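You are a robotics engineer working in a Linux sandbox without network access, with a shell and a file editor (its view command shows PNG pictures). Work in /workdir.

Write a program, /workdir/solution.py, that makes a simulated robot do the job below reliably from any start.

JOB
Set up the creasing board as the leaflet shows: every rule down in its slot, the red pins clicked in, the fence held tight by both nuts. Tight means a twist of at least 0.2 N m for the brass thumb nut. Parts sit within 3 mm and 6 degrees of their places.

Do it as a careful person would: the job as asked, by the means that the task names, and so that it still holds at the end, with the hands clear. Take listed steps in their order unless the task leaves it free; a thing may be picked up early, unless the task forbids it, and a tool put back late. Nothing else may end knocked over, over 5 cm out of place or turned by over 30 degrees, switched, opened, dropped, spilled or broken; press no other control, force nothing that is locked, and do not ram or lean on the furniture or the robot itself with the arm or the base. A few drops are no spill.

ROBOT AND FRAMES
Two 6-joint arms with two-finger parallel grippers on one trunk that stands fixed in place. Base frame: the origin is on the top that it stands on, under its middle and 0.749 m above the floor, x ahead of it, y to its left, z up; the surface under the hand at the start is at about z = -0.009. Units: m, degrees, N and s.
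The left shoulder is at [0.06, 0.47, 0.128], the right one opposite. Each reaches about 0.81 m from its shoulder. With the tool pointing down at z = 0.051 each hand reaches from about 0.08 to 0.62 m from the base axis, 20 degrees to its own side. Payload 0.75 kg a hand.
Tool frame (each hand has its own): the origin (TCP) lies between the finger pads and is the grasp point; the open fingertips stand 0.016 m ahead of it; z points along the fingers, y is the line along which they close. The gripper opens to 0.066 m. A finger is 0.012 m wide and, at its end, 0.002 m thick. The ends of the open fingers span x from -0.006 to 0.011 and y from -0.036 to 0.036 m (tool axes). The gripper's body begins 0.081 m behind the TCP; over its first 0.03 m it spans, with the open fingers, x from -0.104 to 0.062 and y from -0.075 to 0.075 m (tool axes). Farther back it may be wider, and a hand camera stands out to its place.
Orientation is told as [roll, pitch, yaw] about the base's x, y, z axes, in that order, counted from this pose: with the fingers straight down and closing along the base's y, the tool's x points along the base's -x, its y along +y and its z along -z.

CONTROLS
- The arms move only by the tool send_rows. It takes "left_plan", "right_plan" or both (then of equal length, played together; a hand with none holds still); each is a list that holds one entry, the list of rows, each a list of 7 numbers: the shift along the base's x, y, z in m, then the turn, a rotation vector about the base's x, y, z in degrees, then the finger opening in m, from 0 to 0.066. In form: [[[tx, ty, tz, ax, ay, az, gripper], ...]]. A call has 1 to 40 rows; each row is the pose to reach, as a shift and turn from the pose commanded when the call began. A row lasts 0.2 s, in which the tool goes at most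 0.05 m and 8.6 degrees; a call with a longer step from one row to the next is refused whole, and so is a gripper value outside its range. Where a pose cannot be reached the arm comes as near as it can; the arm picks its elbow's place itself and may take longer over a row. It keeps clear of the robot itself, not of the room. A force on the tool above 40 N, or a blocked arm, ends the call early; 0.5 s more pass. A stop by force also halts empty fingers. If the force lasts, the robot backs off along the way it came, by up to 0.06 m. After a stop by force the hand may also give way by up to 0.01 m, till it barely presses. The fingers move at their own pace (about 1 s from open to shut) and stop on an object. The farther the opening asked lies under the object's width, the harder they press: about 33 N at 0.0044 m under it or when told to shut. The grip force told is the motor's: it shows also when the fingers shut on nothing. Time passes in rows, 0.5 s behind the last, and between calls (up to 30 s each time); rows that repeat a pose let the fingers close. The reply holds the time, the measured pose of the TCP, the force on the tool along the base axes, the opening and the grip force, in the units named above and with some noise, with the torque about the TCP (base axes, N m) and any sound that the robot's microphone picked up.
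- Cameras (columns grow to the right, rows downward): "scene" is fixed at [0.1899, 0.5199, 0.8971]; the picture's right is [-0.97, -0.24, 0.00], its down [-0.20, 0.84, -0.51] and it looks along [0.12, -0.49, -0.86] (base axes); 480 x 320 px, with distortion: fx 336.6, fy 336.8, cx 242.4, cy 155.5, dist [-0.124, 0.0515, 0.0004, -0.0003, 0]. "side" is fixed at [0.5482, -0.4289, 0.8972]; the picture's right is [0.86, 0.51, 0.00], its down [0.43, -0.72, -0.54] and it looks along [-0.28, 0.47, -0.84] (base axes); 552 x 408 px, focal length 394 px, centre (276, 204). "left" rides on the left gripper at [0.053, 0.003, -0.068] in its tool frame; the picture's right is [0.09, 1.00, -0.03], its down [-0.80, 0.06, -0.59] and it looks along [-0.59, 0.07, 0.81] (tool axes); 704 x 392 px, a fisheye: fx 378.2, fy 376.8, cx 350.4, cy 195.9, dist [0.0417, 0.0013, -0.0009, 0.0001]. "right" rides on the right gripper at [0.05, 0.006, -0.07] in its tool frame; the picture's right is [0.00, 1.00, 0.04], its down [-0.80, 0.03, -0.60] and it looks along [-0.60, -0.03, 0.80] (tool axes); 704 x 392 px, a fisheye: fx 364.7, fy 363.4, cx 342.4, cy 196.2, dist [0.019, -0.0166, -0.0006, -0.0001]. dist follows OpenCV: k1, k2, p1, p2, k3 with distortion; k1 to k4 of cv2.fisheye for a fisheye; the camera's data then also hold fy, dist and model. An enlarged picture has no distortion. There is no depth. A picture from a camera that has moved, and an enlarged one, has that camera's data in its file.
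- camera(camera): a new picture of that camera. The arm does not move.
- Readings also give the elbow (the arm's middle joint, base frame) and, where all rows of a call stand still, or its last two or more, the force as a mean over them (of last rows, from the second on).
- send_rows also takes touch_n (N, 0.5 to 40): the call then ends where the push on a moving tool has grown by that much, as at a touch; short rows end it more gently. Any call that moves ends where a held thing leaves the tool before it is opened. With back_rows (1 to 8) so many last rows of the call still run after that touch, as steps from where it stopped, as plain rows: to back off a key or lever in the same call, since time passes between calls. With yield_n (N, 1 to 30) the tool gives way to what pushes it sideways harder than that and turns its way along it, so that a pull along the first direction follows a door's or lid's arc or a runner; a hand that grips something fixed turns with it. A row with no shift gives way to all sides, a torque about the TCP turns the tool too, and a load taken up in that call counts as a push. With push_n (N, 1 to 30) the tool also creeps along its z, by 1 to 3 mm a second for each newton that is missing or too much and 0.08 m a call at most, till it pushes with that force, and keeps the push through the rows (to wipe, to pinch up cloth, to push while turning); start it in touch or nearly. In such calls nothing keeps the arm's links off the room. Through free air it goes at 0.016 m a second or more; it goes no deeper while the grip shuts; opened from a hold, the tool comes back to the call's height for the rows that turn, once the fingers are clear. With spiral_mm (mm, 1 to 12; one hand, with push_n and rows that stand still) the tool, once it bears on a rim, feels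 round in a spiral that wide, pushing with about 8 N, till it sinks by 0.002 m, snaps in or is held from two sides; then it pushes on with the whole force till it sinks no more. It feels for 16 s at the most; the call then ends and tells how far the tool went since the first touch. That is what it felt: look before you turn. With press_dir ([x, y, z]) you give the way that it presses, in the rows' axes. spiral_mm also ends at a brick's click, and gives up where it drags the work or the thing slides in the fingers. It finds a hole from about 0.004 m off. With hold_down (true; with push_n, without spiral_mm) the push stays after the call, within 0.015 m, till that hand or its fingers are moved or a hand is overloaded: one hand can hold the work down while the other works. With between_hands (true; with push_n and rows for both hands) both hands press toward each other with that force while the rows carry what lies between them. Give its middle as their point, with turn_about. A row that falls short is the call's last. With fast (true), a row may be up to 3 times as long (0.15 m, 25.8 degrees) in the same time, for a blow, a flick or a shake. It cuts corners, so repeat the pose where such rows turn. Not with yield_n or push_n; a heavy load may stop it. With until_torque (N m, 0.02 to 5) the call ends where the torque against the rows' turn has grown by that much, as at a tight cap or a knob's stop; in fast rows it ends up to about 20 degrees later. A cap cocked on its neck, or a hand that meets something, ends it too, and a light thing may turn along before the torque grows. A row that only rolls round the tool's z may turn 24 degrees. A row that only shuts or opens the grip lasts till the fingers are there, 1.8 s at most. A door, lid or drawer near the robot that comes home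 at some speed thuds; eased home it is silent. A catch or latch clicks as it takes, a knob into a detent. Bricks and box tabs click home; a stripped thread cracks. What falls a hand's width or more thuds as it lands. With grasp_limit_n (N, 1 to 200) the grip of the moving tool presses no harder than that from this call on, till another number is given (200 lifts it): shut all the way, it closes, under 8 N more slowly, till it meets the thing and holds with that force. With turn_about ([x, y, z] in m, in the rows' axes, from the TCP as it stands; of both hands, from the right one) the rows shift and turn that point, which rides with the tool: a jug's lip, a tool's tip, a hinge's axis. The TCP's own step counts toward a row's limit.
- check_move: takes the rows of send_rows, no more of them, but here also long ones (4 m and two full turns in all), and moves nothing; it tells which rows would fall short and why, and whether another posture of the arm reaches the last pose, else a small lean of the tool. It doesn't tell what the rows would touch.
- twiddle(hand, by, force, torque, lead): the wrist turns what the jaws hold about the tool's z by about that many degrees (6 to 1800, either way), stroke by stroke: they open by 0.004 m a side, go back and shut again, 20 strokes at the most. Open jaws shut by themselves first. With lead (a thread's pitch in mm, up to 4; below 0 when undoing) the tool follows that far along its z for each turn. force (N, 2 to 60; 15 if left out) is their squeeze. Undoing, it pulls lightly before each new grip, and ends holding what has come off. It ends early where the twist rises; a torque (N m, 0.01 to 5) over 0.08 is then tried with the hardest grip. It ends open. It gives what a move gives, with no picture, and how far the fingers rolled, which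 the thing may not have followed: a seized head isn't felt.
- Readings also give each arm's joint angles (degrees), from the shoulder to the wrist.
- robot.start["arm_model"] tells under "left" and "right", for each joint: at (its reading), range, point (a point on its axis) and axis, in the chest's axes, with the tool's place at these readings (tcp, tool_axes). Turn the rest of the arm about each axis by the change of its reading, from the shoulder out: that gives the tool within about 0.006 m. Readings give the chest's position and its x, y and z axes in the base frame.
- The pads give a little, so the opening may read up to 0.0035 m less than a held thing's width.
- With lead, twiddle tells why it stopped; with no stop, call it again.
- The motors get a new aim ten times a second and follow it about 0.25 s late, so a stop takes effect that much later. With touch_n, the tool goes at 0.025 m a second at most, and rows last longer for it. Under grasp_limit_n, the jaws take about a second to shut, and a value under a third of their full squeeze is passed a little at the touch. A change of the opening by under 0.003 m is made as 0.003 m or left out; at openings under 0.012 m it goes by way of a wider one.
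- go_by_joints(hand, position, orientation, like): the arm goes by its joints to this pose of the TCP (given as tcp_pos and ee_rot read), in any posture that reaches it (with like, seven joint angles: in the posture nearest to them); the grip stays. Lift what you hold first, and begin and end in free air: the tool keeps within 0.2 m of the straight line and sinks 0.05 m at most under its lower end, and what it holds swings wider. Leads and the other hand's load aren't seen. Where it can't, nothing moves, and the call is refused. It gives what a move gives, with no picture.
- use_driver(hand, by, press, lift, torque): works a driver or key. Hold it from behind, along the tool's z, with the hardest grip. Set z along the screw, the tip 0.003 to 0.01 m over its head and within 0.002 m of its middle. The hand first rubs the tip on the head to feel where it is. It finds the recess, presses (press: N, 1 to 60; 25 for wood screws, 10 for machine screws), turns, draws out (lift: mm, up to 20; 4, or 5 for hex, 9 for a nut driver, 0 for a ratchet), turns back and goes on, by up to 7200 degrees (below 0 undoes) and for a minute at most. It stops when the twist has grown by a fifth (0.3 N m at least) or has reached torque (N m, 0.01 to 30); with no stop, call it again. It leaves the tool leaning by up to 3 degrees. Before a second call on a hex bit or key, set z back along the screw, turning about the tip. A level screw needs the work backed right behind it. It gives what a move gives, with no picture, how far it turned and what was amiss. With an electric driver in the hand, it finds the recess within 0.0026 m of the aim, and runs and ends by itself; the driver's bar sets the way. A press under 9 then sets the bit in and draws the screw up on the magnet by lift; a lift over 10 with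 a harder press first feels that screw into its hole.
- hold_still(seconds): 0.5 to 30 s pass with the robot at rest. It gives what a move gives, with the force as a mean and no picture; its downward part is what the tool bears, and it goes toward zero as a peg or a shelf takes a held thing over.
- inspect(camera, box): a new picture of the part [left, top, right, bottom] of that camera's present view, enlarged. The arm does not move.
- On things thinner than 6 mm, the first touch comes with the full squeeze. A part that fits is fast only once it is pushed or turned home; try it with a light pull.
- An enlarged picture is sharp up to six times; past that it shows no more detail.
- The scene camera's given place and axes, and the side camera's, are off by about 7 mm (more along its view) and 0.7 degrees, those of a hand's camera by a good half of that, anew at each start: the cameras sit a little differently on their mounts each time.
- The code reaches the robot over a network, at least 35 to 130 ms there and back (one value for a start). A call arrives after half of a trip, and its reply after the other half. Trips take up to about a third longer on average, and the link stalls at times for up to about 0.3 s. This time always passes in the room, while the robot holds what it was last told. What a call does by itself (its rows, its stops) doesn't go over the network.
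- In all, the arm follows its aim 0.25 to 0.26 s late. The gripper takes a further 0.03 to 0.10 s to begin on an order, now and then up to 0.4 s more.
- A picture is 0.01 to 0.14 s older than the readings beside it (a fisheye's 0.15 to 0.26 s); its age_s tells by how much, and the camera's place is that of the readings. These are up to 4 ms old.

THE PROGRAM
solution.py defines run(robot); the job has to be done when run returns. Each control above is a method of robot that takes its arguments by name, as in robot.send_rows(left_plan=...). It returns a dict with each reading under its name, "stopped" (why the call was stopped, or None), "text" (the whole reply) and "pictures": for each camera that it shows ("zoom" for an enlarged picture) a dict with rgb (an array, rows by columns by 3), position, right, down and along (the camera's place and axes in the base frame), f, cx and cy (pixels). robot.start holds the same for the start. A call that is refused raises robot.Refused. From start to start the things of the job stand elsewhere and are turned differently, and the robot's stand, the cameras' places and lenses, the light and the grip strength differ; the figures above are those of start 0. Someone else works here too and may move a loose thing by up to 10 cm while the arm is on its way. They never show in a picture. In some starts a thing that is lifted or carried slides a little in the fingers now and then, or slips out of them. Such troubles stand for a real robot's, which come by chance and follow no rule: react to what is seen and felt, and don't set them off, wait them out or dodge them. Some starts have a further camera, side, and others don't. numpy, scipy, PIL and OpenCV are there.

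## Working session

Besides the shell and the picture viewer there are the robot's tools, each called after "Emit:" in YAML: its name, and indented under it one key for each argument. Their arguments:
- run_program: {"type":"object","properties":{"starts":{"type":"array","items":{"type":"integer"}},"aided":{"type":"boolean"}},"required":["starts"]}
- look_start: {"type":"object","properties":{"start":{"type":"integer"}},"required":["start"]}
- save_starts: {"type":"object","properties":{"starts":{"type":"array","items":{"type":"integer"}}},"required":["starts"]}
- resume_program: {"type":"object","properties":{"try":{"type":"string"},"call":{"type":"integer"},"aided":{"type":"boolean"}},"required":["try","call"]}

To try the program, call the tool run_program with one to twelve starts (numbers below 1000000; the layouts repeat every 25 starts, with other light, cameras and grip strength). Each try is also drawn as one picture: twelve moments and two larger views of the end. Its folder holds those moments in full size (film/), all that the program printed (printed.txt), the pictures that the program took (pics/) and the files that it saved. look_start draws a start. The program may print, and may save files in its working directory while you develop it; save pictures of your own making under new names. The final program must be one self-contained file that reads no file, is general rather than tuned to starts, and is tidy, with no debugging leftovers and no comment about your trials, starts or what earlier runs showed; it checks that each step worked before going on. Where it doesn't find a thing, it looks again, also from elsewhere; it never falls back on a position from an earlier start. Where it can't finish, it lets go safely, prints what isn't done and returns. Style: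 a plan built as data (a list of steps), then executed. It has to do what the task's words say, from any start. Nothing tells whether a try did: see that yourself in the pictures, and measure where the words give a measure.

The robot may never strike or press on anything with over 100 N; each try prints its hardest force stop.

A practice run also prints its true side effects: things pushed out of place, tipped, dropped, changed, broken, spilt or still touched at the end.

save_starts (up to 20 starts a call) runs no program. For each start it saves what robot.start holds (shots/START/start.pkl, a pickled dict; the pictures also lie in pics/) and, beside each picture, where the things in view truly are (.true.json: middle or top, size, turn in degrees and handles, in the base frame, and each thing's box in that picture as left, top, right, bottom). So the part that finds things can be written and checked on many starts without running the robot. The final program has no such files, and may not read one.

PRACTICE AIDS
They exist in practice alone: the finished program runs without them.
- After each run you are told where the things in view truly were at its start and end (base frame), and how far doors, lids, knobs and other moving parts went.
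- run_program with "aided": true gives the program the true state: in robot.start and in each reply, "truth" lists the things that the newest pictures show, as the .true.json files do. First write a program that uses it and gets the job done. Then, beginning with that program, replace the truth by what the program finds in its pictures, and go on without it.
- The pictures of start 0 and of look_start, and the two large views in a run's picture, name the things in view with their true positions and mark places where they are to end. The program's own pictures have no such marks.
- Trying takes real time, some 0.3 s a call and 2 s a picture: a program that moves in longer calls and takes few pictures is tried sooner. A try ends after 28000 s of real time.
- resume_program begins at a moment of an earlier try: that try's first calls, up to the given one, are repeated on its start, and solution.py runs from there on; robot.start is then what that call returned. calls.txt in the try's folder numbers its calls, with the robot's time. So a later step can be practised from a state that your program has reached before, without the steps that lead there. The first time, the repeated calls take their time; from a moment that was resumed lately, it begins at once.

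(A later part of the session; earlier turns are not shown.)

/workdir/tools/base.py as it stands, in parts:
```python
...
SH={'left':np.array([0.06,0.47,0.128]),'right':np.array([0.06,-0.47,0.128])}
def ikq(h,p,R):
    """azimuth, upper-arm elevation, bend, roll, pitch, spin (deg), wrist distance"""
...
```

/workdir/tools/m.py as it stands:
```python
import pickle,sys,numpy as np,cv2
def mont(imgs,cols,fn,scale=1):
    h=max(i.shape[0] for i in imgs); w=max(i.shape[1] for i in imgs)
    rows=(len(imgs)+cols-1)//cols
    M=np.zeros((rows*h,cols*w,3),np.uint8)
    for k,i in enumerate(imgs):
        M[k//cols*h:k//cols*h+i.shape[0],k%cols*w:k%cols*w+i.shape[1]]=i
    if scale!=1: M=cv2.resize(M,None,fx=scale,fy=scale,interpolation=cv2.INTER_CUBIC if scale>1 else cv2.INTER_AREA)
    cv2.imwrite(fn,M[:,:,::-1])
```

Emit:
run_program:
  starts: [3,20,1]
  aided: true

```text
start 3: the program ran to its end; ended at 170 s after 152 calls; force stops 0; side effects: none; picture: runs/007_start3/film.png
truly, at the start (base frame, m): creasing board middle [0.224, 0.033, 0.021], turned -176.0 degrees; long creasing rule middle [0.348, 0.299, 0.017], turned 83.0 degrees; long creasing rule middle [0.314, 0.303, 0.017], turned 83.0 degrees; medium creasing rule middle [0.284, 0.337, 0.017], turned 83.0 degrees; medium creasing rule middle [0.243, 0.282, 0.017], turned 83.0 degrees; short creasing rule middle [0.273, 0.248, 0.017], turned -96.0 degrees; short creasing rule middle [0.254, 0.371, 0.017], turned 83.0 degrees; short creasing rule middle [0.218, 0.355, 0.017], turned 83.0 degrees; short creasing rule middle [0.208, 0.276, 0.017], turned 83.0 degrees; blue fence bar middle [0.231, -0.134, 0.007], turned -176.0 degrees; red side pin middle [0.278, -0.19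, 0.005], turned -18.0 degrees; brass thumb nut middle [0.005, -0.165, 0.005], turned -7.0 degrees; red side pin middle [0.387, -0.163, 0.005], turned 133.0 degrees; brass thumb nut middle [0.116, -0.18, 0.005], turned 167.0 degrees; slotted rule holder middle [0.28, 0.307, 0.006], turned -97.0 degrees; creasing board leaflet middle [0.537, 0.048, 0.131], turned -93.0 degrees
truly, at the end (base frame, m): creasing board middle [0.224, 0.033, 0.021], turned -176.0 degrees; long creasing rule middle [0.348, 0.299, 0.017], turned 83.0 degrees; long creasing rule middle [0.314, 0.303, 0.017], turned 83.0 degrees; medium creasing rule middle [0.284, 0.337, 0.017], turned 83.0 degrees; medium creasing rule middle [0.243, 0.282, 0.017], turned 83.0 degrees; short creasing rule middle [0.273, 0.248, 0.017], turned -96.0 degrees; short creasing rule middle [0.254, 0.371, 0.017], turned 83.0 degrees; short creasing rule middle [0.218, 0.355, 0.017], turned 83.0 degrees; short creasing rule middle [0.208, 0.276, 0.017], turned 83.0 degrees; blue fence bar middle [0.231, -0.134, 0.007], turned -176.0 degrees; red side pin middle [0.278, -0.19, 0.005], turned -18.0 degrees; brass thumb nut middle [0.005, -0.165, 0.005], turned -7.0 degrees; red side pin middle [0.387, -0.163, 0.005], turned 133.0 degrees; brass thumb nut middle [0.116, -0.18, 0.005], turned 167.0 degrees; pink layer cake middle [0.282, -0.429, 0.021], turned 89.0 degrees; slotted rule holder middle [0.28, 0.307, 0.006], turned -97.0 degrees
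.0661 q [50.2 32.4  0.  52.4 24.3 99.2 80. ]
 right cmd [221.9  35.5 105.6] err [-1.3 -2.  -2.6] rerr [-0.8 -0.5  0. ] F [ 4.5 12.   0.9] w 0.0661 q [68.8 28.2  0.  74.9 10.4 65.3 76.6]
 right cmd [190.2   6.3 111.7] err [-0.4 -3.2  3.6] rerr [ 0.3  0.7 -0.1] F [ -2.7 -12.6  -2.4] w 0.0661 q [78.  36.2  0.  58.5 -8.3 95.2 44. ]
 right cmd [252.6 -27.  165.4] err [ 2.7 -1.9 -5.4] rerr [-0.7  0.4 -0.3] F [ 8.3 15.6  2.9] w 0.0661 q [63.  26.5  0.  65.8  7.5 89.2 35.5]
 right cmd [216.   -8.4 220.5] err [ 0.  -0.4  2.8] rerr [ 0.3  0.4 -0.4] F [ -6.7 -17.3  -8.5] w 0.0661 q [ 68.3  32.5   0.   43.8   7.7 108.4  26.8]
 right cmd [291.9 -19.2 149.2] err [ 0.5 -1.7  0.9] rerr [-0.1  0.7 -0.5] F [7.2 9.2 4.4] w 0.0661 q [57.3 32.6  0.  58.3 13.7 91.5 24.9]
 right cmd [222.  -31.3 204. ] err [ 0.7  0.8 -9.6] rerr [-0.9  1.4 -0.4] F [ 2.3  5.6 -3.8] w 0.0661 q [ 66.9  26.8   0.   58.7   6.6 100.    2.7]
 right cmd [223.9  57.8 122.8] err [-1.5 -4.7  2.5] rerr [-1.3  1.8 -0.1] F [ -3.8 -13.2  -1.1] w 0.0661 q [ 74.7  36.7   0.   55.2  -5.5  82.2 -42.3]
 right cmd [205.3  -8.8  90.5] err [-0.2 -4.4 -6.2] rerr [-2.   2.  -0.2] F [ 4.3 15.7 -0.8] w 0.0661 q [ 74.8  28.5   0.   77.1  -6.1  76.2 -51.8]
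 right cmd [188.2  69.3  79.4] err [-0.4 -4.5  0.8] rerr [-1.6  1.3 -0.4] F [ -3.5 -17.8  -2.7] w 0.0661 q [ 77.1  43.8   0.   50.6  -1.6  85.5 -74.3]
 right cmd [190.3  29.1  78.1] err [-0.7 -1.9  3.5] rerr [-0.5  1.4 -0.1] F [-3.6 -9.2 -1.1] w 0.0661 q [ 73.6  50.    0.   40.4   4.7 105.5 -42.5]
 right cmd [261.1  -8.  113.6] err [-1.3 -1.4 -6.1] rerr [-0.7  1.5  0.2] F [ 8.  13.3 -0.4] w 0.0661 q [60.9 25.3  0.  79.  15.3 68.4 -7.8]
 right cmd [268.7 -14.9 213.1] err [ 0.9 -2.5  2.6] rerr [ 0.4  0.7 -0.3] F [ -8.4 -17.2  -7.2] w 0.0661 q [ 62.   33.9   0.   42.7   8.2 106.3  21.9]
 right cmd [282.8  58.1 109.5] err [-0.4 -2.2  4.7] rerr [0.4 0.3 0.1] F [0.1 1.9 4.4] w 0.0661 q [64.  37.4  0.  57.   9.1 73.6 25.3]
 right cmd [240.9 -45.  205.9] err [ 0.1  3.5 -3.1] rerr [-0.2  0.6  0.1] F [ 6.3 13.7  1.7] w 0.0661 q [63.4 18.5  0.  70.3  8.8 87.6 29.7]
 right cmd [229.3 -12.5 144.8] err [-0.  -1.1  6.7] rerr [ 0.7 -0.3 -0.2] F [0.2 0.6 4.1] w 0.0661 q [64.8 22.4  0.  74.5 12.  78.1 42.3]
 right cmd [255.3  25.2 185.6] err [-0.1 -2.9  2.3] rerr [ 0.3 -0.3 -0.1] F [ -6.  -14.5  -4.8] w 0.0661 q [66.1 25.9  0.  62.2  6.2 79.  70.8]
 right cmd [219.6  23.   91.8] err [-0.  -4.4  3.2] rerr [-0.3 -0.9  0. ] F [ -6.9 -15.4  -2.6] w 0.0661 q [67.2 38.7  0.  58.1 12.3 89.  78.5]

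start 20: the program ran to its end; ended at 157 s after 152 calls; force stops 0; side effects: none; picture: runs/007_start20/film.png
truly, at the start (base frame, m): creasing board middle [0.304, 0.059, 0.013], turned -80.0 degrees; long creasing rule middle [0.343, 0.409, 0.009], turned 126.0 degrees; long creasing rule middle [0.316, 0.389, 0.009], turned 126.0 degrees; medium creasing rule middle [0.271, 0.393, 0.009], turned 126.0 degrees; medium creasing rule middle [0.279, 0.325, 0.009], turned 126.0 degrees; short creasing rule middle [0.324, 0.32, 0.009], turned 126.0 degrees; short creasing rule middle [0.226, 0.397, 0.009], turned 126.0 degrees; short creasing rule middle [0.21, 0.361, 0.009], turned 126.0 degrees; short creasing rule middle [0.257, 0.297, 0.009], turned 126.0 degrees; blue fence bar middle [0.291, -0.121, -0.001], turned 15.0 degrees; red side pin middle [0.303, -0.163, -0.003], turned 44.0 degrees; brass thumb nut middle [0.1, -0.136, -0.003], turned -106.0 degrees; red side pin middle [0.413, -0.133, -0.003], turned 144.0 degrees; brass thumb nut middle [0.317, -0.308, -0.003], turned -90.0 degrees; slotted rule holder middle [0.288, 0.369, -0.002], turned -54.0 degrees; pin holder middle [0.38, -0.233, -0.001], turned -45.0 degrees
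truly, at the end (base frame, m): creasing board middle [0.304, 0.059, 0.013], turned -80.0 degrees; long creasing rule middle [0.343, 0.409, 0.009], turned 126.0 degrees; long creasing rule middle [0.316, 0.389, 0.009], turned 126.0 degrees; medium creasing rule middle [0.271, 0.393, 0.009], turned 126.0 degrees; medium creasing rule middle [0.279, 0.325, 0.009], turned 126.0 degrees; short creasing rule middle [0.324, 0.32, 0.009], turned 126.0 degrees; short creasing rule middle [0.226, 0.397, 0.009], turned 126.0 degrees; short creasing rule middle [0.21, 0.361, 0.009], turned 126.0 degrees; short creasing rule middle [0.257, 0.297, 0.009], turned 126.0 degrees; blue fence bar middle [0.291, -0.121, -0.001], turned 15.0 degrees; red side pin middle [0.303, -0.163, -0.003], turned 44.0 degrees; brass thumb nut middle [0.1, -0.136, -0.003], turned -106.0 degrees; red side pin middle [0.413, -0.133, -0.003], turned 144.0 degrees; brass thumb nut middle [0.317, -0.308, -0.003], turned -90.0 degrees; slotted rule holder middle [0.288, 0.369, -0.002], turned -54.0 degrees; pink layer cake middle [0.274, -0.434, 0.013], turned 95.0 degrees
.  53.3 11.8 74.3 71.3]
 right cmd [361.8  -6.8 103.2] err [-1.1 -2.9  0.6] rerr [ 0.3  0.3 -0.5] F [-4.  -5.3 -0.9] w 0.066 q [52.5 40.7  0.  52.8 12.2 84.3 38. ]
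 right cmd [316.4 -16.5 125.9] err [-1.1 -1.7 -8.3] rerr [-0.7  1.5 -0. ] F [ 6.6 12.8  0. ] w 0.066 q [58.5 24.8  0.  77.5  5.8 64.6 33.8]
 right cmd [265.  -31.2 176.3] err [  1.2  -1.9 -10.2] rerr [-0.9  1.8 -0.1] F [ 1.3  2.  -5.7] w 0.066 q [59.9 21.2  0.  73.6 12.  80.  -0.1]
 right cmd [341.1  18.  105.6] err [-1.4 -3.8  1. ] rerr [-0.2  1.3 -0.1] F [ -7.6 -10.8  -1.3] w 0.066 q [ 54.6  38.9   0.   56.1  15.4  78.6 -11.3]
 right cmd [290.   57.3 162.8] err [-1.3 -1.4 -5. ] rerr [-1.9  2.1  0.1] F [-2.5 -5.7 -3.6] w 0.066 q [ 69.1  41.6   0.   40.7  -7.4  88.5 -50.6]
 right cmd [285.3  17.2  82.5] err [-2.1 -2.1 -6.3] rerr [-2.4  1.9 -0.1] F [ 5.9 13.4  0.7] w 0.066 q [ 67.6  40.7   0.   57.4  -6.3  83.2 -59.9]
 right cmd [344.4 -41.7 221.7] err [  1.3   0.7 -11.6] rerr [-2.8  2.5  0.1] F [ 0.5  1.3 -4.3] w 0.066 q [ 54.9  25.2   0.   58.7   3.8  85.9 -79.8]
 right cmd [306.1  13.5  91.5] err [-2.8 -2.2  1.2] rerr [-1.8  1.5 -0.2] F [ -8.9 -16.   -3.3] w 0.066 q [ 61.5  47.8   0.   41.2   4.5  97.6 -98.9]
 right cmd [310.2  55.1 101.8] err [ -1.9  -1.8 -13.6] rerr [-3.4  1.7 -0.2] F [ 9.6 21.   2.3] w 0.066 q [  66.2   46.5    0.    44.4   -4.8   83.2 -106.2]
 right cmd [253.9  70.5  63.2] err [-2.6 -1.   3.9] rerr [-1.4  1.3  0.1] F [-2.1 -7.6  0.9] w 0.066 q [ 79.5  48.8   0.   47.9 -26.9  83.4 -89.2]
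 right cmd [307.4  14.1 156.9] err [ 0.2 -1.3 -9.9] rerr [-2.5  2.3  0.5] F [ 8.6 14.7  2. ] w 0.066 q [ 62.1  28.9   0.   65.    2.1  72.8 -64.7]
 right cmd [299.6   9.3 195.5] err [ 0.4 -1.8  2.3] rerr [-1.   1.7  0.1] F [-4.3 -8.7 -3.1] w 0.066 q [ 65.5  30.2   0.   52.9  -5.9  87.1 -59.3]
 right cmd [339.9   9.1 132.6] err [-2.  -2.4  3.5] rerr [-0.5  1.5  0.5] F [-4.  -6.7  1.1] w 0.066 q [ 59.   37.6   0.   51.3   2.2  84.9 -22.7]
 right cmd [239.4 -41.6 157.2] err [-0.7  0.2 -4.7] rerr [-1.3  1.7  0.4] F [ 5.4 11.6  0.9] w 0.066 q [67.4 16.3  0.  83.1  0.  72.8 -1.7]
 right cmd [320.9 -19.  197.9] err [-0.  -1.7  2.1] rerr [ 0.2  0.7 -0.2] F [-5.9 -9.1 -4. ] w 0.066 q [56.2 32.8  0.  47.8  9.5 96.4 24.3]
 right cmd [309.3  13.5 136.8] err [ 1.2 -2.   7. ] rerr [ 0.7 -0.1  0.2] F [0.5 0.3 4.8] w 0.066 q [58.  37.2  0.  51.4 12.4 87.9 36.9]
 right cmd [214.7  -8.2 169.9] err [-1.4  2.4 -6.5] rerr [-0.3  1.1  0.7] F [ 3.1 14.8  0.7] w 0.066 q [ 76.3  26.1   0.   66.1 -11.2  87.2  44.3]

start 1: the program ran to its end; ended at 160 s after 152 calls; force stops 0; side effects: none; picture: runs/007_start1/film.png
truly, at the start (base frame, m): creasing board middle [0.341, 0.054, 0.015], turned -90.0 degrees; long creasing rule middle [0.362, 0.308, 0.012], turned 87.0 degrees; long creasing rule middle [0.328, 0.31, 0.012], turned 87.0 degrees; medium creasing rule middle [0.295, 0.342, 0.012], turned 87.0 degrees; medium creasing rule middle [0.258, 0.284, 0.012], turned 87.0 degrees; short creasing rule middle [0.291, 0.252, 0.012], turned 87.0 degrees; short creasing rule middle [0.263, 0.374, 0.012], turned 87.0 degrees; short creasing rule middle [0.228, 0.355, 0.012], turned 87.0 degrees; short creasing rule middle [0.224, 0.276, 0.012], turned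 87.0 degrees; blue fence bar middle [0.318, -0.156, 0.002], turned 1.0 degrees; red side pin middle [0.39, -0.286, 0.0], turned -39.0 degrees; brass thumb nut middle [0.171, -0.265, 0.0], turned -36.0 degrees; red side pin middle [0.486, -0.218, 0.0], turned 154.0 degrees; brass thumb nut middle [0.275, -0.357, 0.0], turned 28.0 degrees; slotted rule holder middle [0.293, 0.312, 0.001], turned -93.0 degrees; pin holder middle [0.391, -0.229, 0.002], turned -89.0 degrees
truly, at the end (base frame, m): creasing board middle [0.341, 0.054, 0.015], turned -90.0 degrees; long creasing rule middle [0.362, 0.308, 0.012], turned 87.0 degrees; long creasing rule middle [0.328, 0.31, 0.012], turned 87.0 degrees; medium creasing rule middle [0.295, 0.342, 0.012], turned 87.0 degrees; medium creasing rule middle [0.258, 0.284, 0.012], turned 87.0 degrees; short creasing rule middle [0.291, 0.252, 0.012], turned 87.0 degrees; short creasing rule middle [0.263, 0.374, 0.012], turned 87.0 degrees; short creasing rule middle [0.228, 0.355, 0.012], turned 87.0 degrees; short creasing rule middle [0.224, 0.276, 0.012], turned 87.0 degrees; blue fence bar middle [0.318, -0.156, 0.002], turned 1.0 degrees; red side pin middle [0.39, -0.286, 0.0], turned -39.0 degrees; brass thumb nut middle [0.171, -0.265, 0.0], turned -36.0 degrees; red side pin middle [0.486, -0.218, 0.0], turned 154.0 degrees; brass thumb nut middle [0.275, -0.357, 0.0], turned 28.0 degrees; pink layer cake middle [0.329, -0.445, 0.016], turned 91.0 degrees; slotted rule holder middle [0.293, 0.312, 0.001], turned -93.0 degrees
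.8 71.5 71.9]
 right cmd [292.9  10.6 188.4] err [ 0.6 -3.1  2.3] rerr [ 0.3 -0.4 -0.7] F [ -5.9 -11.   -4. ] w 0.0659 q [59.7 30.1  0.  54.8 11.3 86.6 54.9]
 right cmd [353.4 -21.5 128.9] err [-1.9 -1.8 -8.4] rerr [-0.8  1.1 -0.3] F [ 8.8 12.4  0. ] w 0.0659 q [54.7 27.8  0.  72.   6.2 67.3 30.3]
 right cmd [309.6  29.4  96. ] err [-1.3 -3.2  1.6] rerr [0.1 1.5 0. ] F [ -8.1 -13.7  -3.4] w 0.0659 q [61.9 43.1  0.  48.8  4.2 86.3 -3.3]
 right cmd [276.4 -46.6 160.2] err [ 0.2 -1.8 -6. ] rerr [-0.7  1.9  0. ] F [ 5.9 11.3  1.8] w 0.0659 q [62.3 18.   0.  80.3  1.2 73.7 -6.7]
 right cmd [376.9   4.1 135.6] err [-0.4 -2.8  0.1] rerr [-0.1  1.5  0. ] F [ -8.3 -12.9  -4.1] w 0.0659 q [ 55.1  42.7   0.   42.4   2.8  88.8 -25.8]
 right cmd [322.3  12.2  85.5] err [-1.  -1.5 -9. ] rerr [-1.8  2.4 -0.2] F [ 7.2 14.4  0. ] w 0.0659 q [ 63.5  43.5   0.   52.2  -5.7  84.8 -64.2]
 right cmd [281.8  30.7 116.1] err [-1.8 -0.1 -4.2] rerr [-1.6  1.7 -0.4] F [ 1.3  7.9 -0.3] w 0.0659 q [ 78.   44.    0.   50.8 -33.7  90.3 -73.5]
 right cmd [335.9  -7.4 118.5] err [ 1.3 -2.  -9.6] rerr [-3.   1.9 -0.6] F [ 6.1 15.  -0.6] w 0.0659 q [ 64.6  32.9   0.   66.3 -15.9  73.7 -97.4]
 right cmd [333.7   5.9 130.4] err [-2.5 -1.8  2.1] rerr [-1.5  1.5 -0.7] F [ -4.  -11.2  -1.6] w 0.0659 q [  68.9   33.9    0.    62.   -25.1   77.5 -104.3]
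 right cmd [293.3  28.1 119. ] err [ -1.8  -1.5 -11.7] rerr [-2.7  2.1  0.4] F [ 7.5 15.6  0.4] w 0.0659 q [ 65.7  34.6   0.   62.4  -2.   74.1 -84.6]
 right cmd [344.4   9.1 159.9] err [  0.5  -0.8 -11.9] rerr [-2.3  2.7  0.5] F [ 0.6  0.7 -4.6] w 0.0659 q [ 58.   32.7   0.   58.5   3.4  75.9 -68.9]
 right cmd [336.6   4.3 198.5] err [ 0.3 -0.4  1.9] rerr [-1.   1.8  0.4] F [ -7.6 -14.1  -5.2] w 0.0659 q [ 61.5  34.3   0.   45.3  -4.9  90.2 -63.8]
 right cmd [378.1  13.  108.6] err [-0.5 -2.5 -0.4] rerr [0.2 1.1 0.1] F [4.9 5.1 2.2] w 0.0659 q [ 51.2  44.3   0.   46.   15.7  83.6 -13.8]
 right cmd [302.  -36.2 179.3] err [ 0.7  1.1 -8.5] rerr [-0.4  1.6  0.1] F [ 8.4 13.3  1.7] w 0.0659 q [55.9 24.7  0.  67.4 12.4 83.1 -3.8]
 right cmd [299.6 -19.2 173. ] err [ 0.8 -1.2 -2.3] rerr [-0.1  0.8  0.1] F [3.9 5.9 2.6] w 0.0659 q [57.  24.7  0.  67.7 12.7 79.4 22.4]
 right cmd [251.7 -13.2 172.9] err [-1.8 -2.3  3.5] rerr [0.6 0.4 0.4] F [ -2.8 -11.   -3.8] w 0.0659 q [ 72.   25.4   0.   65.  -11.5  87.2  40.1]
 right cmd [338.9  56.5 100.6] err [-2.6 -5.9  0.1] rerr [-0.5 -0.1 -0. ] F [ -7.4 -12.2  -1.5] w 0.0659 q [58.1 44.8  0.  46.3 12.1 79.1 68. ]
```

```bash
cd /workdir; ls -la runs/*/log.pkl
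```

```text
-rw-r--r-- 1 agent agent  20462467 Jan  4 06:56 runs/005_start3/log.pkl
-rw-r--r-- 1 agent agent 111602559 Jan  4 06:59 runs/007_start1/log.pkl
-rw-r--r-- 1 agent agent 111602437 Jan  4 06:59 runs/007_start20/log.pkl
-rw-r--r-- 1 agent agent 111602804 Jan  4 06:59 runs/007_start3/log.pkl
```

```bash
cd /workdir; df -h . | tail -1; free -g | head -2; grep -c STOP runs/007*/printed.txt; python3 -c "
import sys,glob; sys.path.insert(0,'tools')
from m import *
ims=[]
for s in (3,20,1):
    L=pickle.load(open(f'runs/007_start{s}/log.pkl','rb'))
    P=[r['pictures']['zoom'] for n,k,r in L if n=='inspect']
    print(P[2]['f'],P[2]['cx'],P[2]['cy'],P[-1]['f'],P[-1]['cx'],P[-1]['cy'])
    ims+=[P[i]['rgb'] for i in (5,50)]
mont(ims,3,'v/a.png',0.75)
"
```

```text
/dev/vda        252G  2.0G   80G   3% /
               total        used        free      shared  buff/cache   available
Mem:               3           0           3           0           0           3
runs/007_start1/printed.txt:0
runs/007_start20/printed.txt:0
runs/007_start3/printed.txt:0
433.8 351.9 495.3 433.1 351.9 494.8
433.6 351.9 494.9 433.8 351.9 494.9
433.6 351.9 494.6 432.7 351.9 494.1
```

View /workdir/v/a.png

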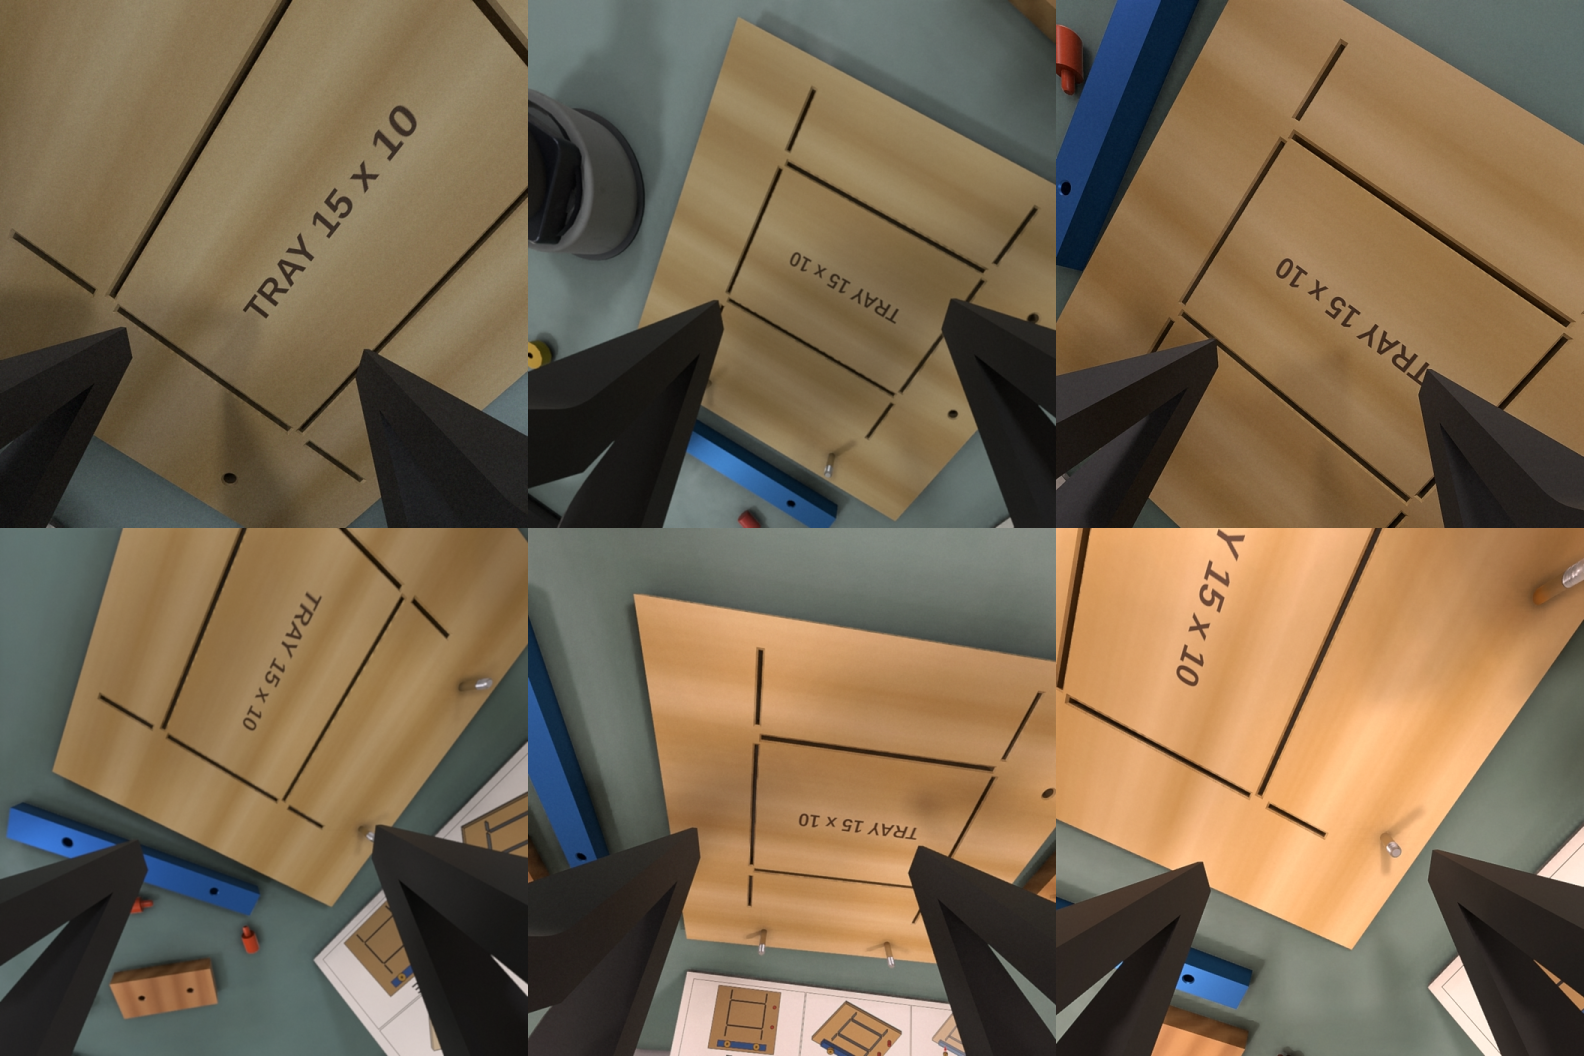

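```bash
cd /workdir; cat > tools/cam.py <<'E'
import numpy as np, cv2, pickle
from scipy.spatial.transform import Rotation as Rot
from scipy import ndimage as ndi
from scipy.optimize import least_squares
R0=np.diag([-1.,1,-1])
def rot(v): return Rot.from_rotvec(np.radians(v)).as_matrix()
def rpy(a): return Rot.from_euler('xyz',a,degrees=True).as_matrix()@R0
def T(R=None,p=None):
    M=np.eye(4)
    if R is not None: M[:3,:3]=R
    if p is not None: M[:3,3]=p
    return M
inv=np.linalg.inv
def ap(M,P): return np.asarray(P,float)@M[:3,:3].T+M[:3,3]
def tw(x): return T(Rot.from_rotvec(x[3:]).as_matrix(),x[:3])
def untw(M): return np.r_[M[:3,3],Rot.from_matrix(M[:3,:3]).as_rotvec()]
class Pic:
    def __init__(s,p):
        s.rgb=p['rgb']; s.f=p['f']; s.c=np.array([p['cx'],p['cy']])-0.5
        s.T=T(Rot.from_matrix(np.column_stack([p['right'],p['down'],p['along']])).as_matrix(),p['position'])
    def px(s,Pc): return Pc[...,:2]/np.maximum(Pc[...,2:],1e-4)*s.f+s.c
    def ray(s,uv): 
        a=(np.asarray(uv,float)-s.c)/s.f; return np.concatenate([a,np.ones(a.shape[:-1]+(1,))],-1)
    def ortho(s,M,x0,x1,y0,y1,res):
        X,Y=np.meshgrid(np.arange(x0,x1,res),np.arange(y1,y0,-res))
        uv=s.px(ap(M,np.stack([X,Y,0*X],-1))).astype(np.float32)
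        return cv2.remap(s.rgb,uv[...,0],uv[...,1],cv2.INTER_LINEAR)
E
python3 -c "
import sys,glob; sys.path.insert(0,'tools')
from m import *
from cam import *
L=pickle.load(open(f'runs/007_start3/log.pkl','rb'))
P=[Pic(r['pictures']['zoom']) for n,k,r in L if n=='inspect']
B=T(rot([0,0,-176]),[0.224,0.033,0.018])
ims=[p.ortho(inv(p.T)@B,-.16,.16,-.16,.16,0.001) for p in P[:2]+P[2::7]]
for i in ims: cv2.rectangle(i,(25,35),(295,285),(255,0,0))
mont(ims,5,'v/a.png')
"
```

```text
(no output)
```

View /workdir/v/a.png

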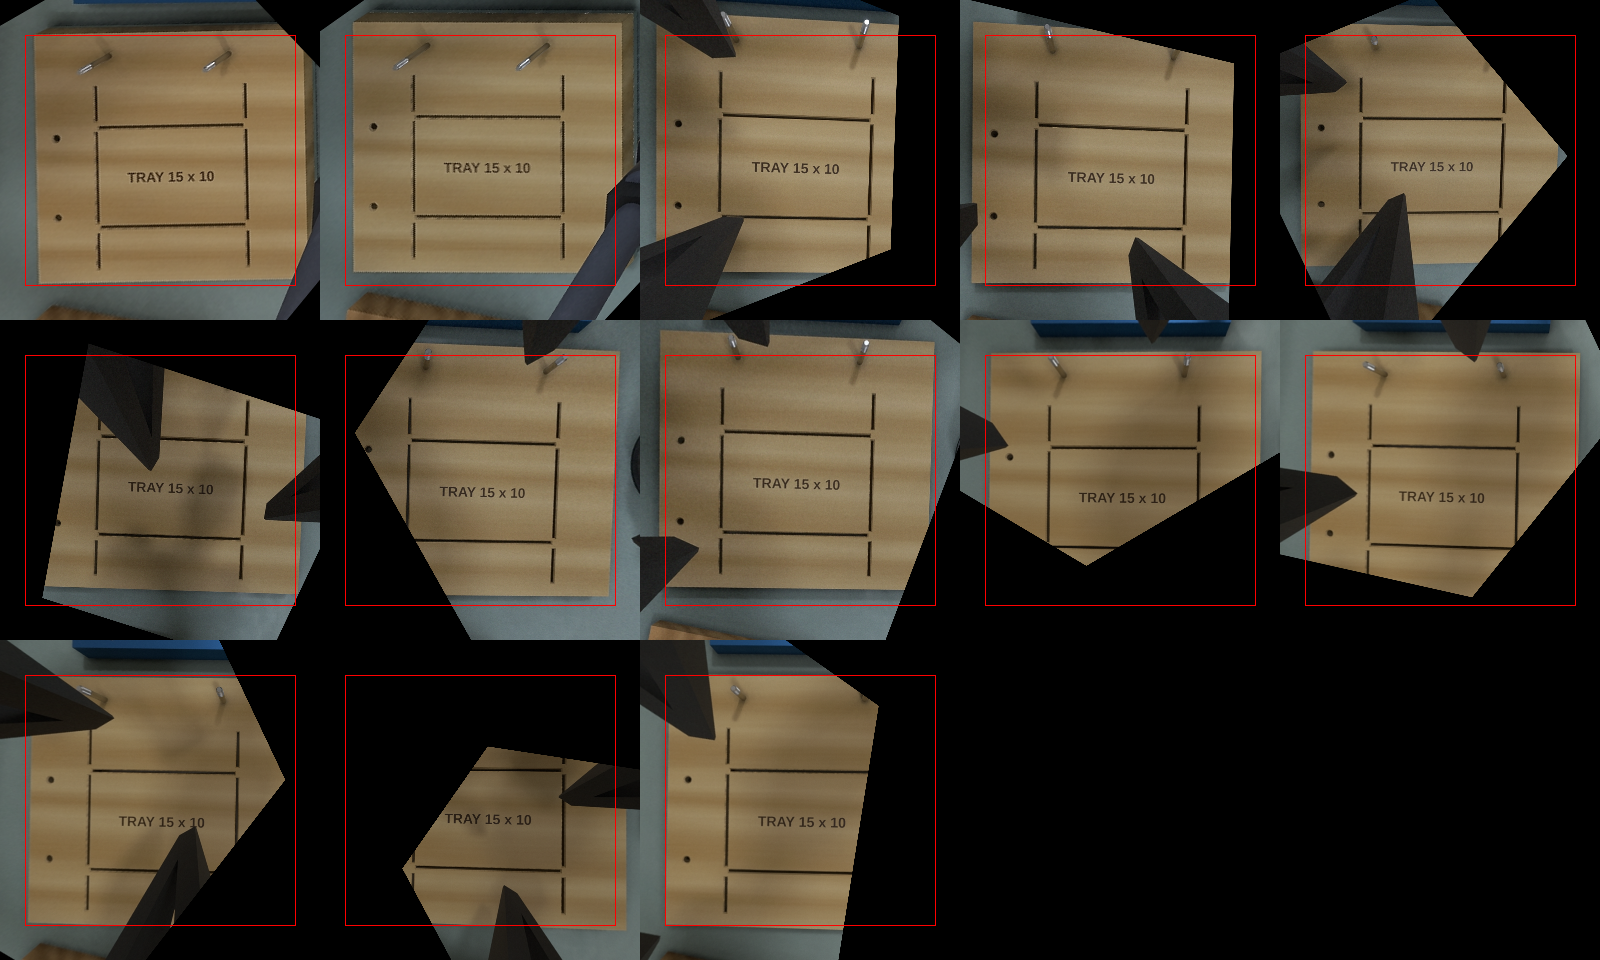

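```bash
cd /workdir; cat > tools/bfit.py <<'E'
import sys; sys.path.insert(0,'tools')
from m import *
from cam import *
PAR=dict(cy=-20,cx=0,ly=50,mx=75,sy=74,w=1.3,d=1.2,c=1.0,el=72.5,em=45.5,es=17.5,hx=-114,hy1=20,hy2=-60,hr=3.2,hd=0.5,th=18,bx=135,by=125)
def model(q,cam):
    """points, tangents, wood-side normal (mm), kind"""
    P=[];Tn=[];N=[];K=[]
    def line(a,b,n,k,num):
        a=np.array(a,float);b=np.array(b,float)
        for t in (np.arange(num)+.5)/num: P.append(a+(b-a)*t);Tn.append((b-a)/np.linalg.norm(b-a));N.append(n);K.append(k)
    X,Y,Z=np.eye(3)
    slots=[((0,s*q['ly']),X,q['el'],24) for s in(1,-1)]+[((s*q['mx'],0),Y,q['em'],15) for s in(1,-1)]+[((s*q['mx'],t*q['sy']),Y,q['es'],8) for s in(1,-1) for t in(1,-1)]
    for (x,y),u,l,num in slots:
        c=np.array([x+q['cx'],y+q['cy'],-q['d']]); v=np.cross(Z,u)
        for s in(1,-1):
            line(c+s*v*q['w']-u*(l-2),c+s*v*q['w']+u*(l-2),s*v,0,num)
            line(c+s*u*l-v*.3,c+s*u*l+v*.3,s*u,1,1)
    for hy in(q['hy1'],q['hy2']):
        for a in np.arange(12)*np.pi/6:
            n=np.array([np.cos(a),np.sin(a),0]);P.append(np.array([q['hx'],hy,-q['hd']])+n*q['hr']);Tn.append(np.cross(Z,n));N.append(n);K.append(2)
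    for n,a,b in((X,q['bx'],q['by']),(-X,q['bx'],q['by']),(Y,q['by'],q['bx']),(-Y,q['by'],q['bx'])):
        v=np.cross(Z,n); out=cam@n>(135 if n[0] else 125); z=-q['th']*Z*out
        line(n*a-v*b+z,n*a+v*b+z,-n,3+out,30)
    P,Tn,N,K=map(np.array,(P,Tn,N,K))
    d=cam-P; slope=(d*N).sum(1)/d[:,2]
    return P/1000,Tn,N,K,slope
def measure(pic,img,M,P,Tn,N,rng,mask):
    Pc=ap(M,P); uv=pic.px(Pc); t=pic.px(ap(M,P+Tn*1e-4))-uv; t/=np.linalg.norm(t,axis=1,keepdims=True)+1e-12
    n=np.c_[-t[:,1],t[:,0]]; n*=np.sign(((pic.px(ap(M,P+N*1e-4))-uv)*n).sum(1))[:,None]
    s=np.arange(-rng-1,rng+1.01,0.5)
    g=uv[:,None,None]+s[None,:,None,None]*n[:,None,None]+np.array([-1,0,1])[None,None,:,None]*t[:,None,None]
    pr=ndi.map_coordinates(img,[g[...,1],g[...,0]],order=1,cval=np.nan).mean(2)
    mk=ndi.map_coordinates(mask,[g[...,1],g[...,0]],order=0,cval=1).max((1,2))
    gr=np.nan_to_num(pr[:,2:]-pr[:,:-2]); i=gr.argmax(1); ok=(i>0)&(i<gr.shape[1]-1)&(mk==0)&(Pc[:,2]>0.02); i=np.clip(i,1,gr.shape[1]-2); r=np.arange(len(i))
    a,b,c=gr[r,i-1],gr[r,i],gr[r,i+1]; off=s[1:-1][i]+0.25*(a-c)/np.minimum(a-2*b+c,-1e-6)
    ok&=b>3
    return uv+n*off[:,None],n,ok
def prep(pic):
    f=pic.rgb.astype(np.float32); img=cv2.GaussianBlur(f[...,0]-0.8*f[...,2],(0,0),0.7)
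    dark=((f.max(2)<75)&(f[...,0]-f[...,2]<18)).astype(np.uint8)
    mask=cv2.dilate(cv2.morphologyEx(dark,cv2.MORPH_OPEN,np.ones((15,15))),np.ones((15,15)))
    return img,mask
def fit(pic,M,q=PAR,rs=(14,8,4,2.5,2.5)):
    img,mask=prep(pic)
    for rng in rs:
        P,Tn,N,K,sl=model(q,inv(M)[:3,3]*1000)
        m,n,ok=measure(pic,img,M,P,Tn,N,rng,mask)
        if rng<4: ok&=~((K<3)&(sl>0.55))
        f=lambda x:((pic.px(ap(M@tw(x),P[ok]))-m[ok])*n[ok]).sum(1)
        r=least_squares(f,np.zeros(6),loss='cauchy',f_scale=rng/8,x_scale=1e-3); M=M@tw(r.x)
    return M,m,n,ok,r.fun
def coarse(pic,M):
    o=pic.ortho(M,-.18,.18,-.18,.18,0.001)[...,0].astype(np.float32)
    cl=cv2.morphologyEx(o,cv2.MORPH_CLOSE,np.ones((7,7))); d=cv2.GaussianBlur((cl-o)/(cl+30),(0,0),2)
    P=model(PAR,np.array([0,0,300.]))[0][:150]; best=(0,)
    for a in range(-6,7):
      for sc in (0.95,0.975,1,1.025,1.05):
        Q=ap(T(rot([0,0,a])),P)*sc; tp=np.zeros((280,280),np.float32); tp[np.round(140-Q[:,1]*1000).astype(int),np.round(140+Q[:,0]*1000).astype(int)]=1
        _,v,_,l=cv2.minMaxLoc(cv2.matchTemplate(d,tp,cv2.TM_CCORR))
        if v>best[0]: best=(v,Q+[(l[0]-40)/1000,(40-l[1])/1000,0])
    uv=pic.px(ap(M,best[1])); k=(abs(uv-352)<400).all(1)
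    r=least_squares(lambda x:(pic.px(ap(M@tw(x),P))-uv)[k].ravel(),np.zeros(6))
    return M@tw(r.x)
if __name__=='__main__':
  out={}
  for s in(3,20,1):
    L=pickle.load(open(f'runs/007_start{s}/log.pkl','rb'))
    t=[t for t in L[0][2]['truth'] if t['name']=='creasing board'][0]
    B=T(rot([0,0,t['yaw']]),t['centre'][:2]+[t['foot_top_z'][0]+0.02]); D=[]
    for i,(n,k,r) in enumerate(L):
        if n=='inspect' and k['camera'] in('left','right'):
            pic=Pic(r['pictures']['zoom']); M,m,nn,ok,res=fit(pic,coarse(pic,inv(pic.T)@B))
            pic.rgb=None; rd={a:b for a,b in L[i-2][2].items() if a not in('truth','text')}
            D.append(dict(h=k['camera'],pic=pic,M=M,m=m,n=nn,ok=ok,rd=rd,cmd=L[i-1][1],B=B,res=np.median(abs(res))))
    print([(int(d['ok'].sum()),round(float(d['res']),2)) for d in D[::3]]); out[s]=D
  pickle.dump(out,open('v/bfit.pkl','wb'))
E
python3 tools/bfit.py
cat > /tmp/ba.py <<'E'
import sys; sys.path.insert(0,'tools')
from bfit import *
out=pickle.load(open('v/bfit.pkl','rb'))
D=[d for s in out for d in out[s] if d['res']<0.4]; print(len(D))
q=dict(PAR); names=[k for k in q if k not in('mx','c')]
ex=np.zeros(4)
def res(d,q,M,ex):
    P,_,_,K,sl=model(q,inv(d['M'])[:3,3]*1000); ok=d['ok']; pic=d['pic']
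    return (((pic.px(ap(M,P[ok]))-pic.c)*(1+ex[3]/400)+pic.c+ex[:2]-d['m'][ok])*d['n'][ok]).sum(1)+ex[2]
for it in range(3):
    H=0;g=0
    for d in D[::2]:
        r=least_squares(lambda x:res(d,q,d['M']@tw(x),ex),np.zeros(6),loss='cauchy',f_scale=0.3,x_scale=1e-3,max_nfev=5); d['M']=d['M']@tw(r.x)
        r0=res(d,q,d['M'],ex); w=1/np.sqrt(1+(r0/0.3)**2)
        A=np.array([(res(d,q,d['M']@tw(e*1e-6),ex)-r0)/1e-6 for e in np.eye(6)]).T*w[:,None]
        J=np.array([(res(d,{**q,k:q[k]+0.01},d['M'],ex)-r0)/0.01 for k in names]+[res(d,q,d['M'],ex+e)-r0 for e in np.eye(4)]).T*w[:,None]
        J-=A@np.linalg.lstsq(A,J,rcond=None)[0]; H=H+J.T@J; g=g+J.T@(r0*w); d['res']=np.median(abs(r0))
    dx=-np.linalg.solve(H+1e-3*np.eye(len(g)),g)*1.4
    for k,v in zip(names,dx): q[k]+=v
    ex+=dx[-4:]
    print({k:round(float(v),2) for k,v in q.items()},ex,np.mean([d['res'] for d in D[::2]]))
E
python3 /tmp/ba.py
```

```text
[(259, 0.13), (168, 0.11), (278, 0.13), (165, 0.14), (163, 0.17), (154, 0.19), (246, 0.13), (220, 0.14), (256, 0.14), (221, 0.15), (236, 0.14), (209, 0.16), (337, 0.13), (206, 0.16), (201, 0.19), (299, 0.17), (284, 0.13), (214, 0.18), (262, 0.21), (194, 0.16), (265, 0.13), (145, 0.19), (287, 0.15), (260, 0.12)]
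[(165, 0.09), (160, 0.1), (146, 0.14), (195, 0.08), (207, 0.12), (136, 0.12), (276, 0.09), (184, 0.09), (266, 0.1), (243, 0.11), (230, 0.1), (352, 0.1), (212, 0.19), (252, 0.15), (294, 0.13), (188, 0.19), (242, 0.12), (325, 0.15), (232, 0.17), (250, 0.1), (202, 0.23), (177, 0.16), (290, 0.14), (266, 0.11)]
[(225, 0.18), (246, 0.13), (347, 0.11), (145, 0.11), (194, 0.17), (232, 0.14), (340, 0.14), (280, 0.11), (261, 0.14), (236, 0.19), (269, 0.1), (200, 0.1), (168, 0.18), (212, 0.14), (157, 0.13), (210, 0.11), (140, 0.22), (187, 0.09), (260, 0.08), (254, 0.12), (149, 0.1), (223, 0.09), (326, 0.1), (304, 0.09)]
216
{'cy': -20.07, 'cx': 0.04, 'ly': 50.0, 'mx': 75.0, 'sy': 74.02, 'w': 1.16, 'd': 1.13, 'c': 1.0, 'el': 72.37, 'em': 45.37, 'es': 17.38, 'hx': -115.07, 'hy1': 19.96, 'hy2': -60.07, 'hr': 3.01, 'hd': 1.24, 'th': 6.94, 'bx': 135.2, 'by': 125.19} [0.01958114 0.42423687 0.20859996 0.35123868] 0.13849977967198165
{'cy': -20.07, 'cx': 0.03, 'ly': 50.0, 'mx': 75.0, 'sy': 74.02, 'w': 1.18, 'd': 1.12, 'c': 1.0, 'el': 72.39, 'em': 45.38, 'es': 17.4, 'hx': -115.03, 'hy1': 19.96, 'hy2': -60.08, 'hr': 3.06, 'hd': 1.18, 'th': 8.52, 'bx': 135.19, 'by': 125.18} [0.00707108 0.34225298 0.17206438 0.19512208] 0.10899177198892557
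{'cy': -20.07, 'cx': 0.03, 'ly': 50.0, 'mx': 75.0, 'sy': 74.02, 'w': 1.18, 'd': 1.12, 'c': 1.0, 'el': 72.39, 'em': 45.38, 'es': 17.39, 'hx': -115.03, 'hy1': 19.96, 'hy2': -60.08, 'hr': 3.06, 'hd': 1.18, 'th': 9.3, 'bx': 135.19, 'by': 125.18} [-8.11599803e-06  3.63842090e-01  1.71044947e-01  2.29994138e-01] 0.09665728131847846
```

```bash
cd /workdir
cat > /tmp/am.py <<'E'
import sys; sys.path.insert(0,'tools')
from bfit import *
from base import ikq,SH
np.set_printoptions(precision=2,suppress=True,linewidth=200)
out=pickle.load(open('v/bfit.pkl','rb'))
def fk(h,q):
    sg=-1 if h=='left' else 1
    M=T(rot([0,0,sg*q[0]]),SH[h]); F=[(M[:3,3],sg*M[:3,2])]
    M=M@T(rot([0,q[1],0])); F.append((M[:3,3],M[:3,1]))
    M=M@T(rot([0,q[2]-90,0]),[0.06,0,0.3]); F.append((M[:3,3],M[:3,1]))
    M=M@T(rot([sg*q[3],0,0]),[0.3,0,0]); F.append((M[:3,3],sg*M[:3,0]))
    M=M@T(rot([0,q[4],0])); F.append((M[:3,3],M[:3,1]))
    M=M@T(rot([sg*q[5],0,0]),[0.2,0,0]); F.append((M[:3,3],sg*M[:3,0]))
    return M@T(np.array([[0,0,1],[0,1,0],[-1,0,0]])),F
if __name__=='__main__':
 for s in out:
  for h in('left','right'):
    D=[d for d in out[s] if d['h']==h]
    X=[inv(T(rpy(d['rd'][h+'_ee_rot']),d['rd'][h+'_tcp_pos']))@d['pic'].T for d in D]
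    x=np.array([untw(inv(X[0])@a) for a in X]); X=X[0]@tw(np.median(x,0))
    print(s,h,X[:3,3]*1000,'drift',x.std(0)*[1e3,1e3,1e3,57,57,57])
    E=[]
    for d in D:
        Tr=d['pic'].T@inv(X); Tt=d['B']@inv(d['M'])@inv(X); q=np.delete(ikq(h,Tr[:3,3],Tr[:3,:3])[0],2)
        assert abs(fk(h,q)[0]-Tr).max()<1e-3
        E.append(np.r_[q,(Tt-Tr)[:3,3]*1000,np.degrees(untw(Tt@inv(Tr))[3:])])
    E=np.array(E); print(E.mean(0)[6:],E.std(0)[6:])
    if s==3 and h=='left': print(E[::2])
E
python3 /tmp/am.py
```

```text
3 left [ 50.37   1.61 -67.46] drift [0.16 0.18 0.17 0.07 0.08 0.05]
[2.4  7.42 0.57 1.2  1.86 1.44] [5.36 3.49 1.65 0.26 0.66 0.54]
[[ 61.61  15.99  87.2   11.09  70.93  59.94  -0.96   9.69  -1.22   1.32   2.18   1.33]
 [ 75.8   17.64  95.55  -5.2   72.19  71.58   2.25  12.95   0.31   1.46   1.06   2.09]
 [ 55.64  26.99  77.17  26.01  76.42  94.62  -4.66   5.37   3.     1.44   2.57   0.6 ]
 [ 46.4    6.87  95.72  25.81  75.37 112.58  -3.99   2.04   2.18   0.95   2.91   0.56]
 [ 77.07  12.52  78.75  -1.74  85.64 148.05  -0.36   7.38  -0.63   1.47   1.75   1.72]
 [ 72.69  41.12  52.41  -2.04  93.52 133.6   -2.12   7.85   0.89   1.53   1.38   1.77]
 [ 58.97   9.07 113.72  28.96  42.01 110.97  -3.95   0.27   0.78   0.89   3.15   0.81]
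 [ 56.55  45.67  45.52  19.07  99.91  93.1   -3.42   8.38   3.95   1.74   1.96   0.69]
 [ 52.44   9.51  91.37  28.14  81.51  62.59  -3.32   8.34   1.97   1.33   2.49   0.45]
 [ 64.43  25.65  76.82   5.38  90.9   46.66   0.92  12.37   2.63   1.54   1.36   1.47]
 [ 75.05   7.51  96.51  -5.74  66.97  -8.62   9.5   10.6   -1.9    1.05   1.67   2.01]
 [ 75.84  35.15  66.93 -13.03 100.42 -50.77   9.78   8.77   2.42   0.95   0.63   2.09]
 [ 72.    37.51  54.8  -11.56 100.91 -75.56   8.81   6.9    0.4    0.86   1.14   2.05]
 [ 72.22  18.55  95.66 -10.5   66.37 -92.6    8.97   3.52  -0.75   0.89   1.45   2.29]
 [ 66.03  30.21  57.18   7.06  97.51 -82.51   7.4    5.24  -0.35   1.28   1.79   1.33]
 [ 68.61  26.89  62.28   3.94  92.36 -71.22   8.13   6.12  -0.53   1.2    1.79   1.49]
 [ 75.53  33.79  60.08  -8.24  99.75 -33.     9.81  10.43   1.76   1.05   1.02   1.96]
 [ 53.68  28.07  60.93  14.22 106.91  10.14   2.96  12.1    1.5    1.46   1.74   0.9 ]]
3 right [ 48.2   -2.59 -72.07] drift [0.18 0.15 0.12 0.06 0.05 0.05]
[-0.89  0.73 -1.78 -0.2  -1.31  0.88] [2.51 2.15 0.83 0.34 0.38 0.26]
20 left [ 55.46   2.07 -72.19] drift [0.17 0.18 0.13 0.06 0.08 0.04]
[-0.54 -2.24  1.76  0.01 -1.16  1.13] [0.95 0.88 0.95 0.55 0.29 0.24]
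20 right [ 46.86   7.8  -69.78] drift [0.14 0.17 0.12 0.09 0.05 0.05]
[ 1.54 -4.89 -0.44  0.64  3.95 -1.91] [3.24 2.82 2.44 0.37 0.15 0.46]
1 left [ 54.53  -5.78 -67.81] drift [0.15 0.17 0.16 0.03 0.03 0.03]
[-3.08 -2.3   5.48 -2.67  1.87  3.14] [5.97 3.67 2.65 0.26 0.46 0.67]
1 right [ 47.71   3.19 -69.34] drift [0.17 0.15 0.17 0.04 0.04 0.04]
[ 4.86 -5.85  0.38 -3.74 -1.5   4.52] [2.01 0.86 2.42 0.46 0.38 0.68]
```

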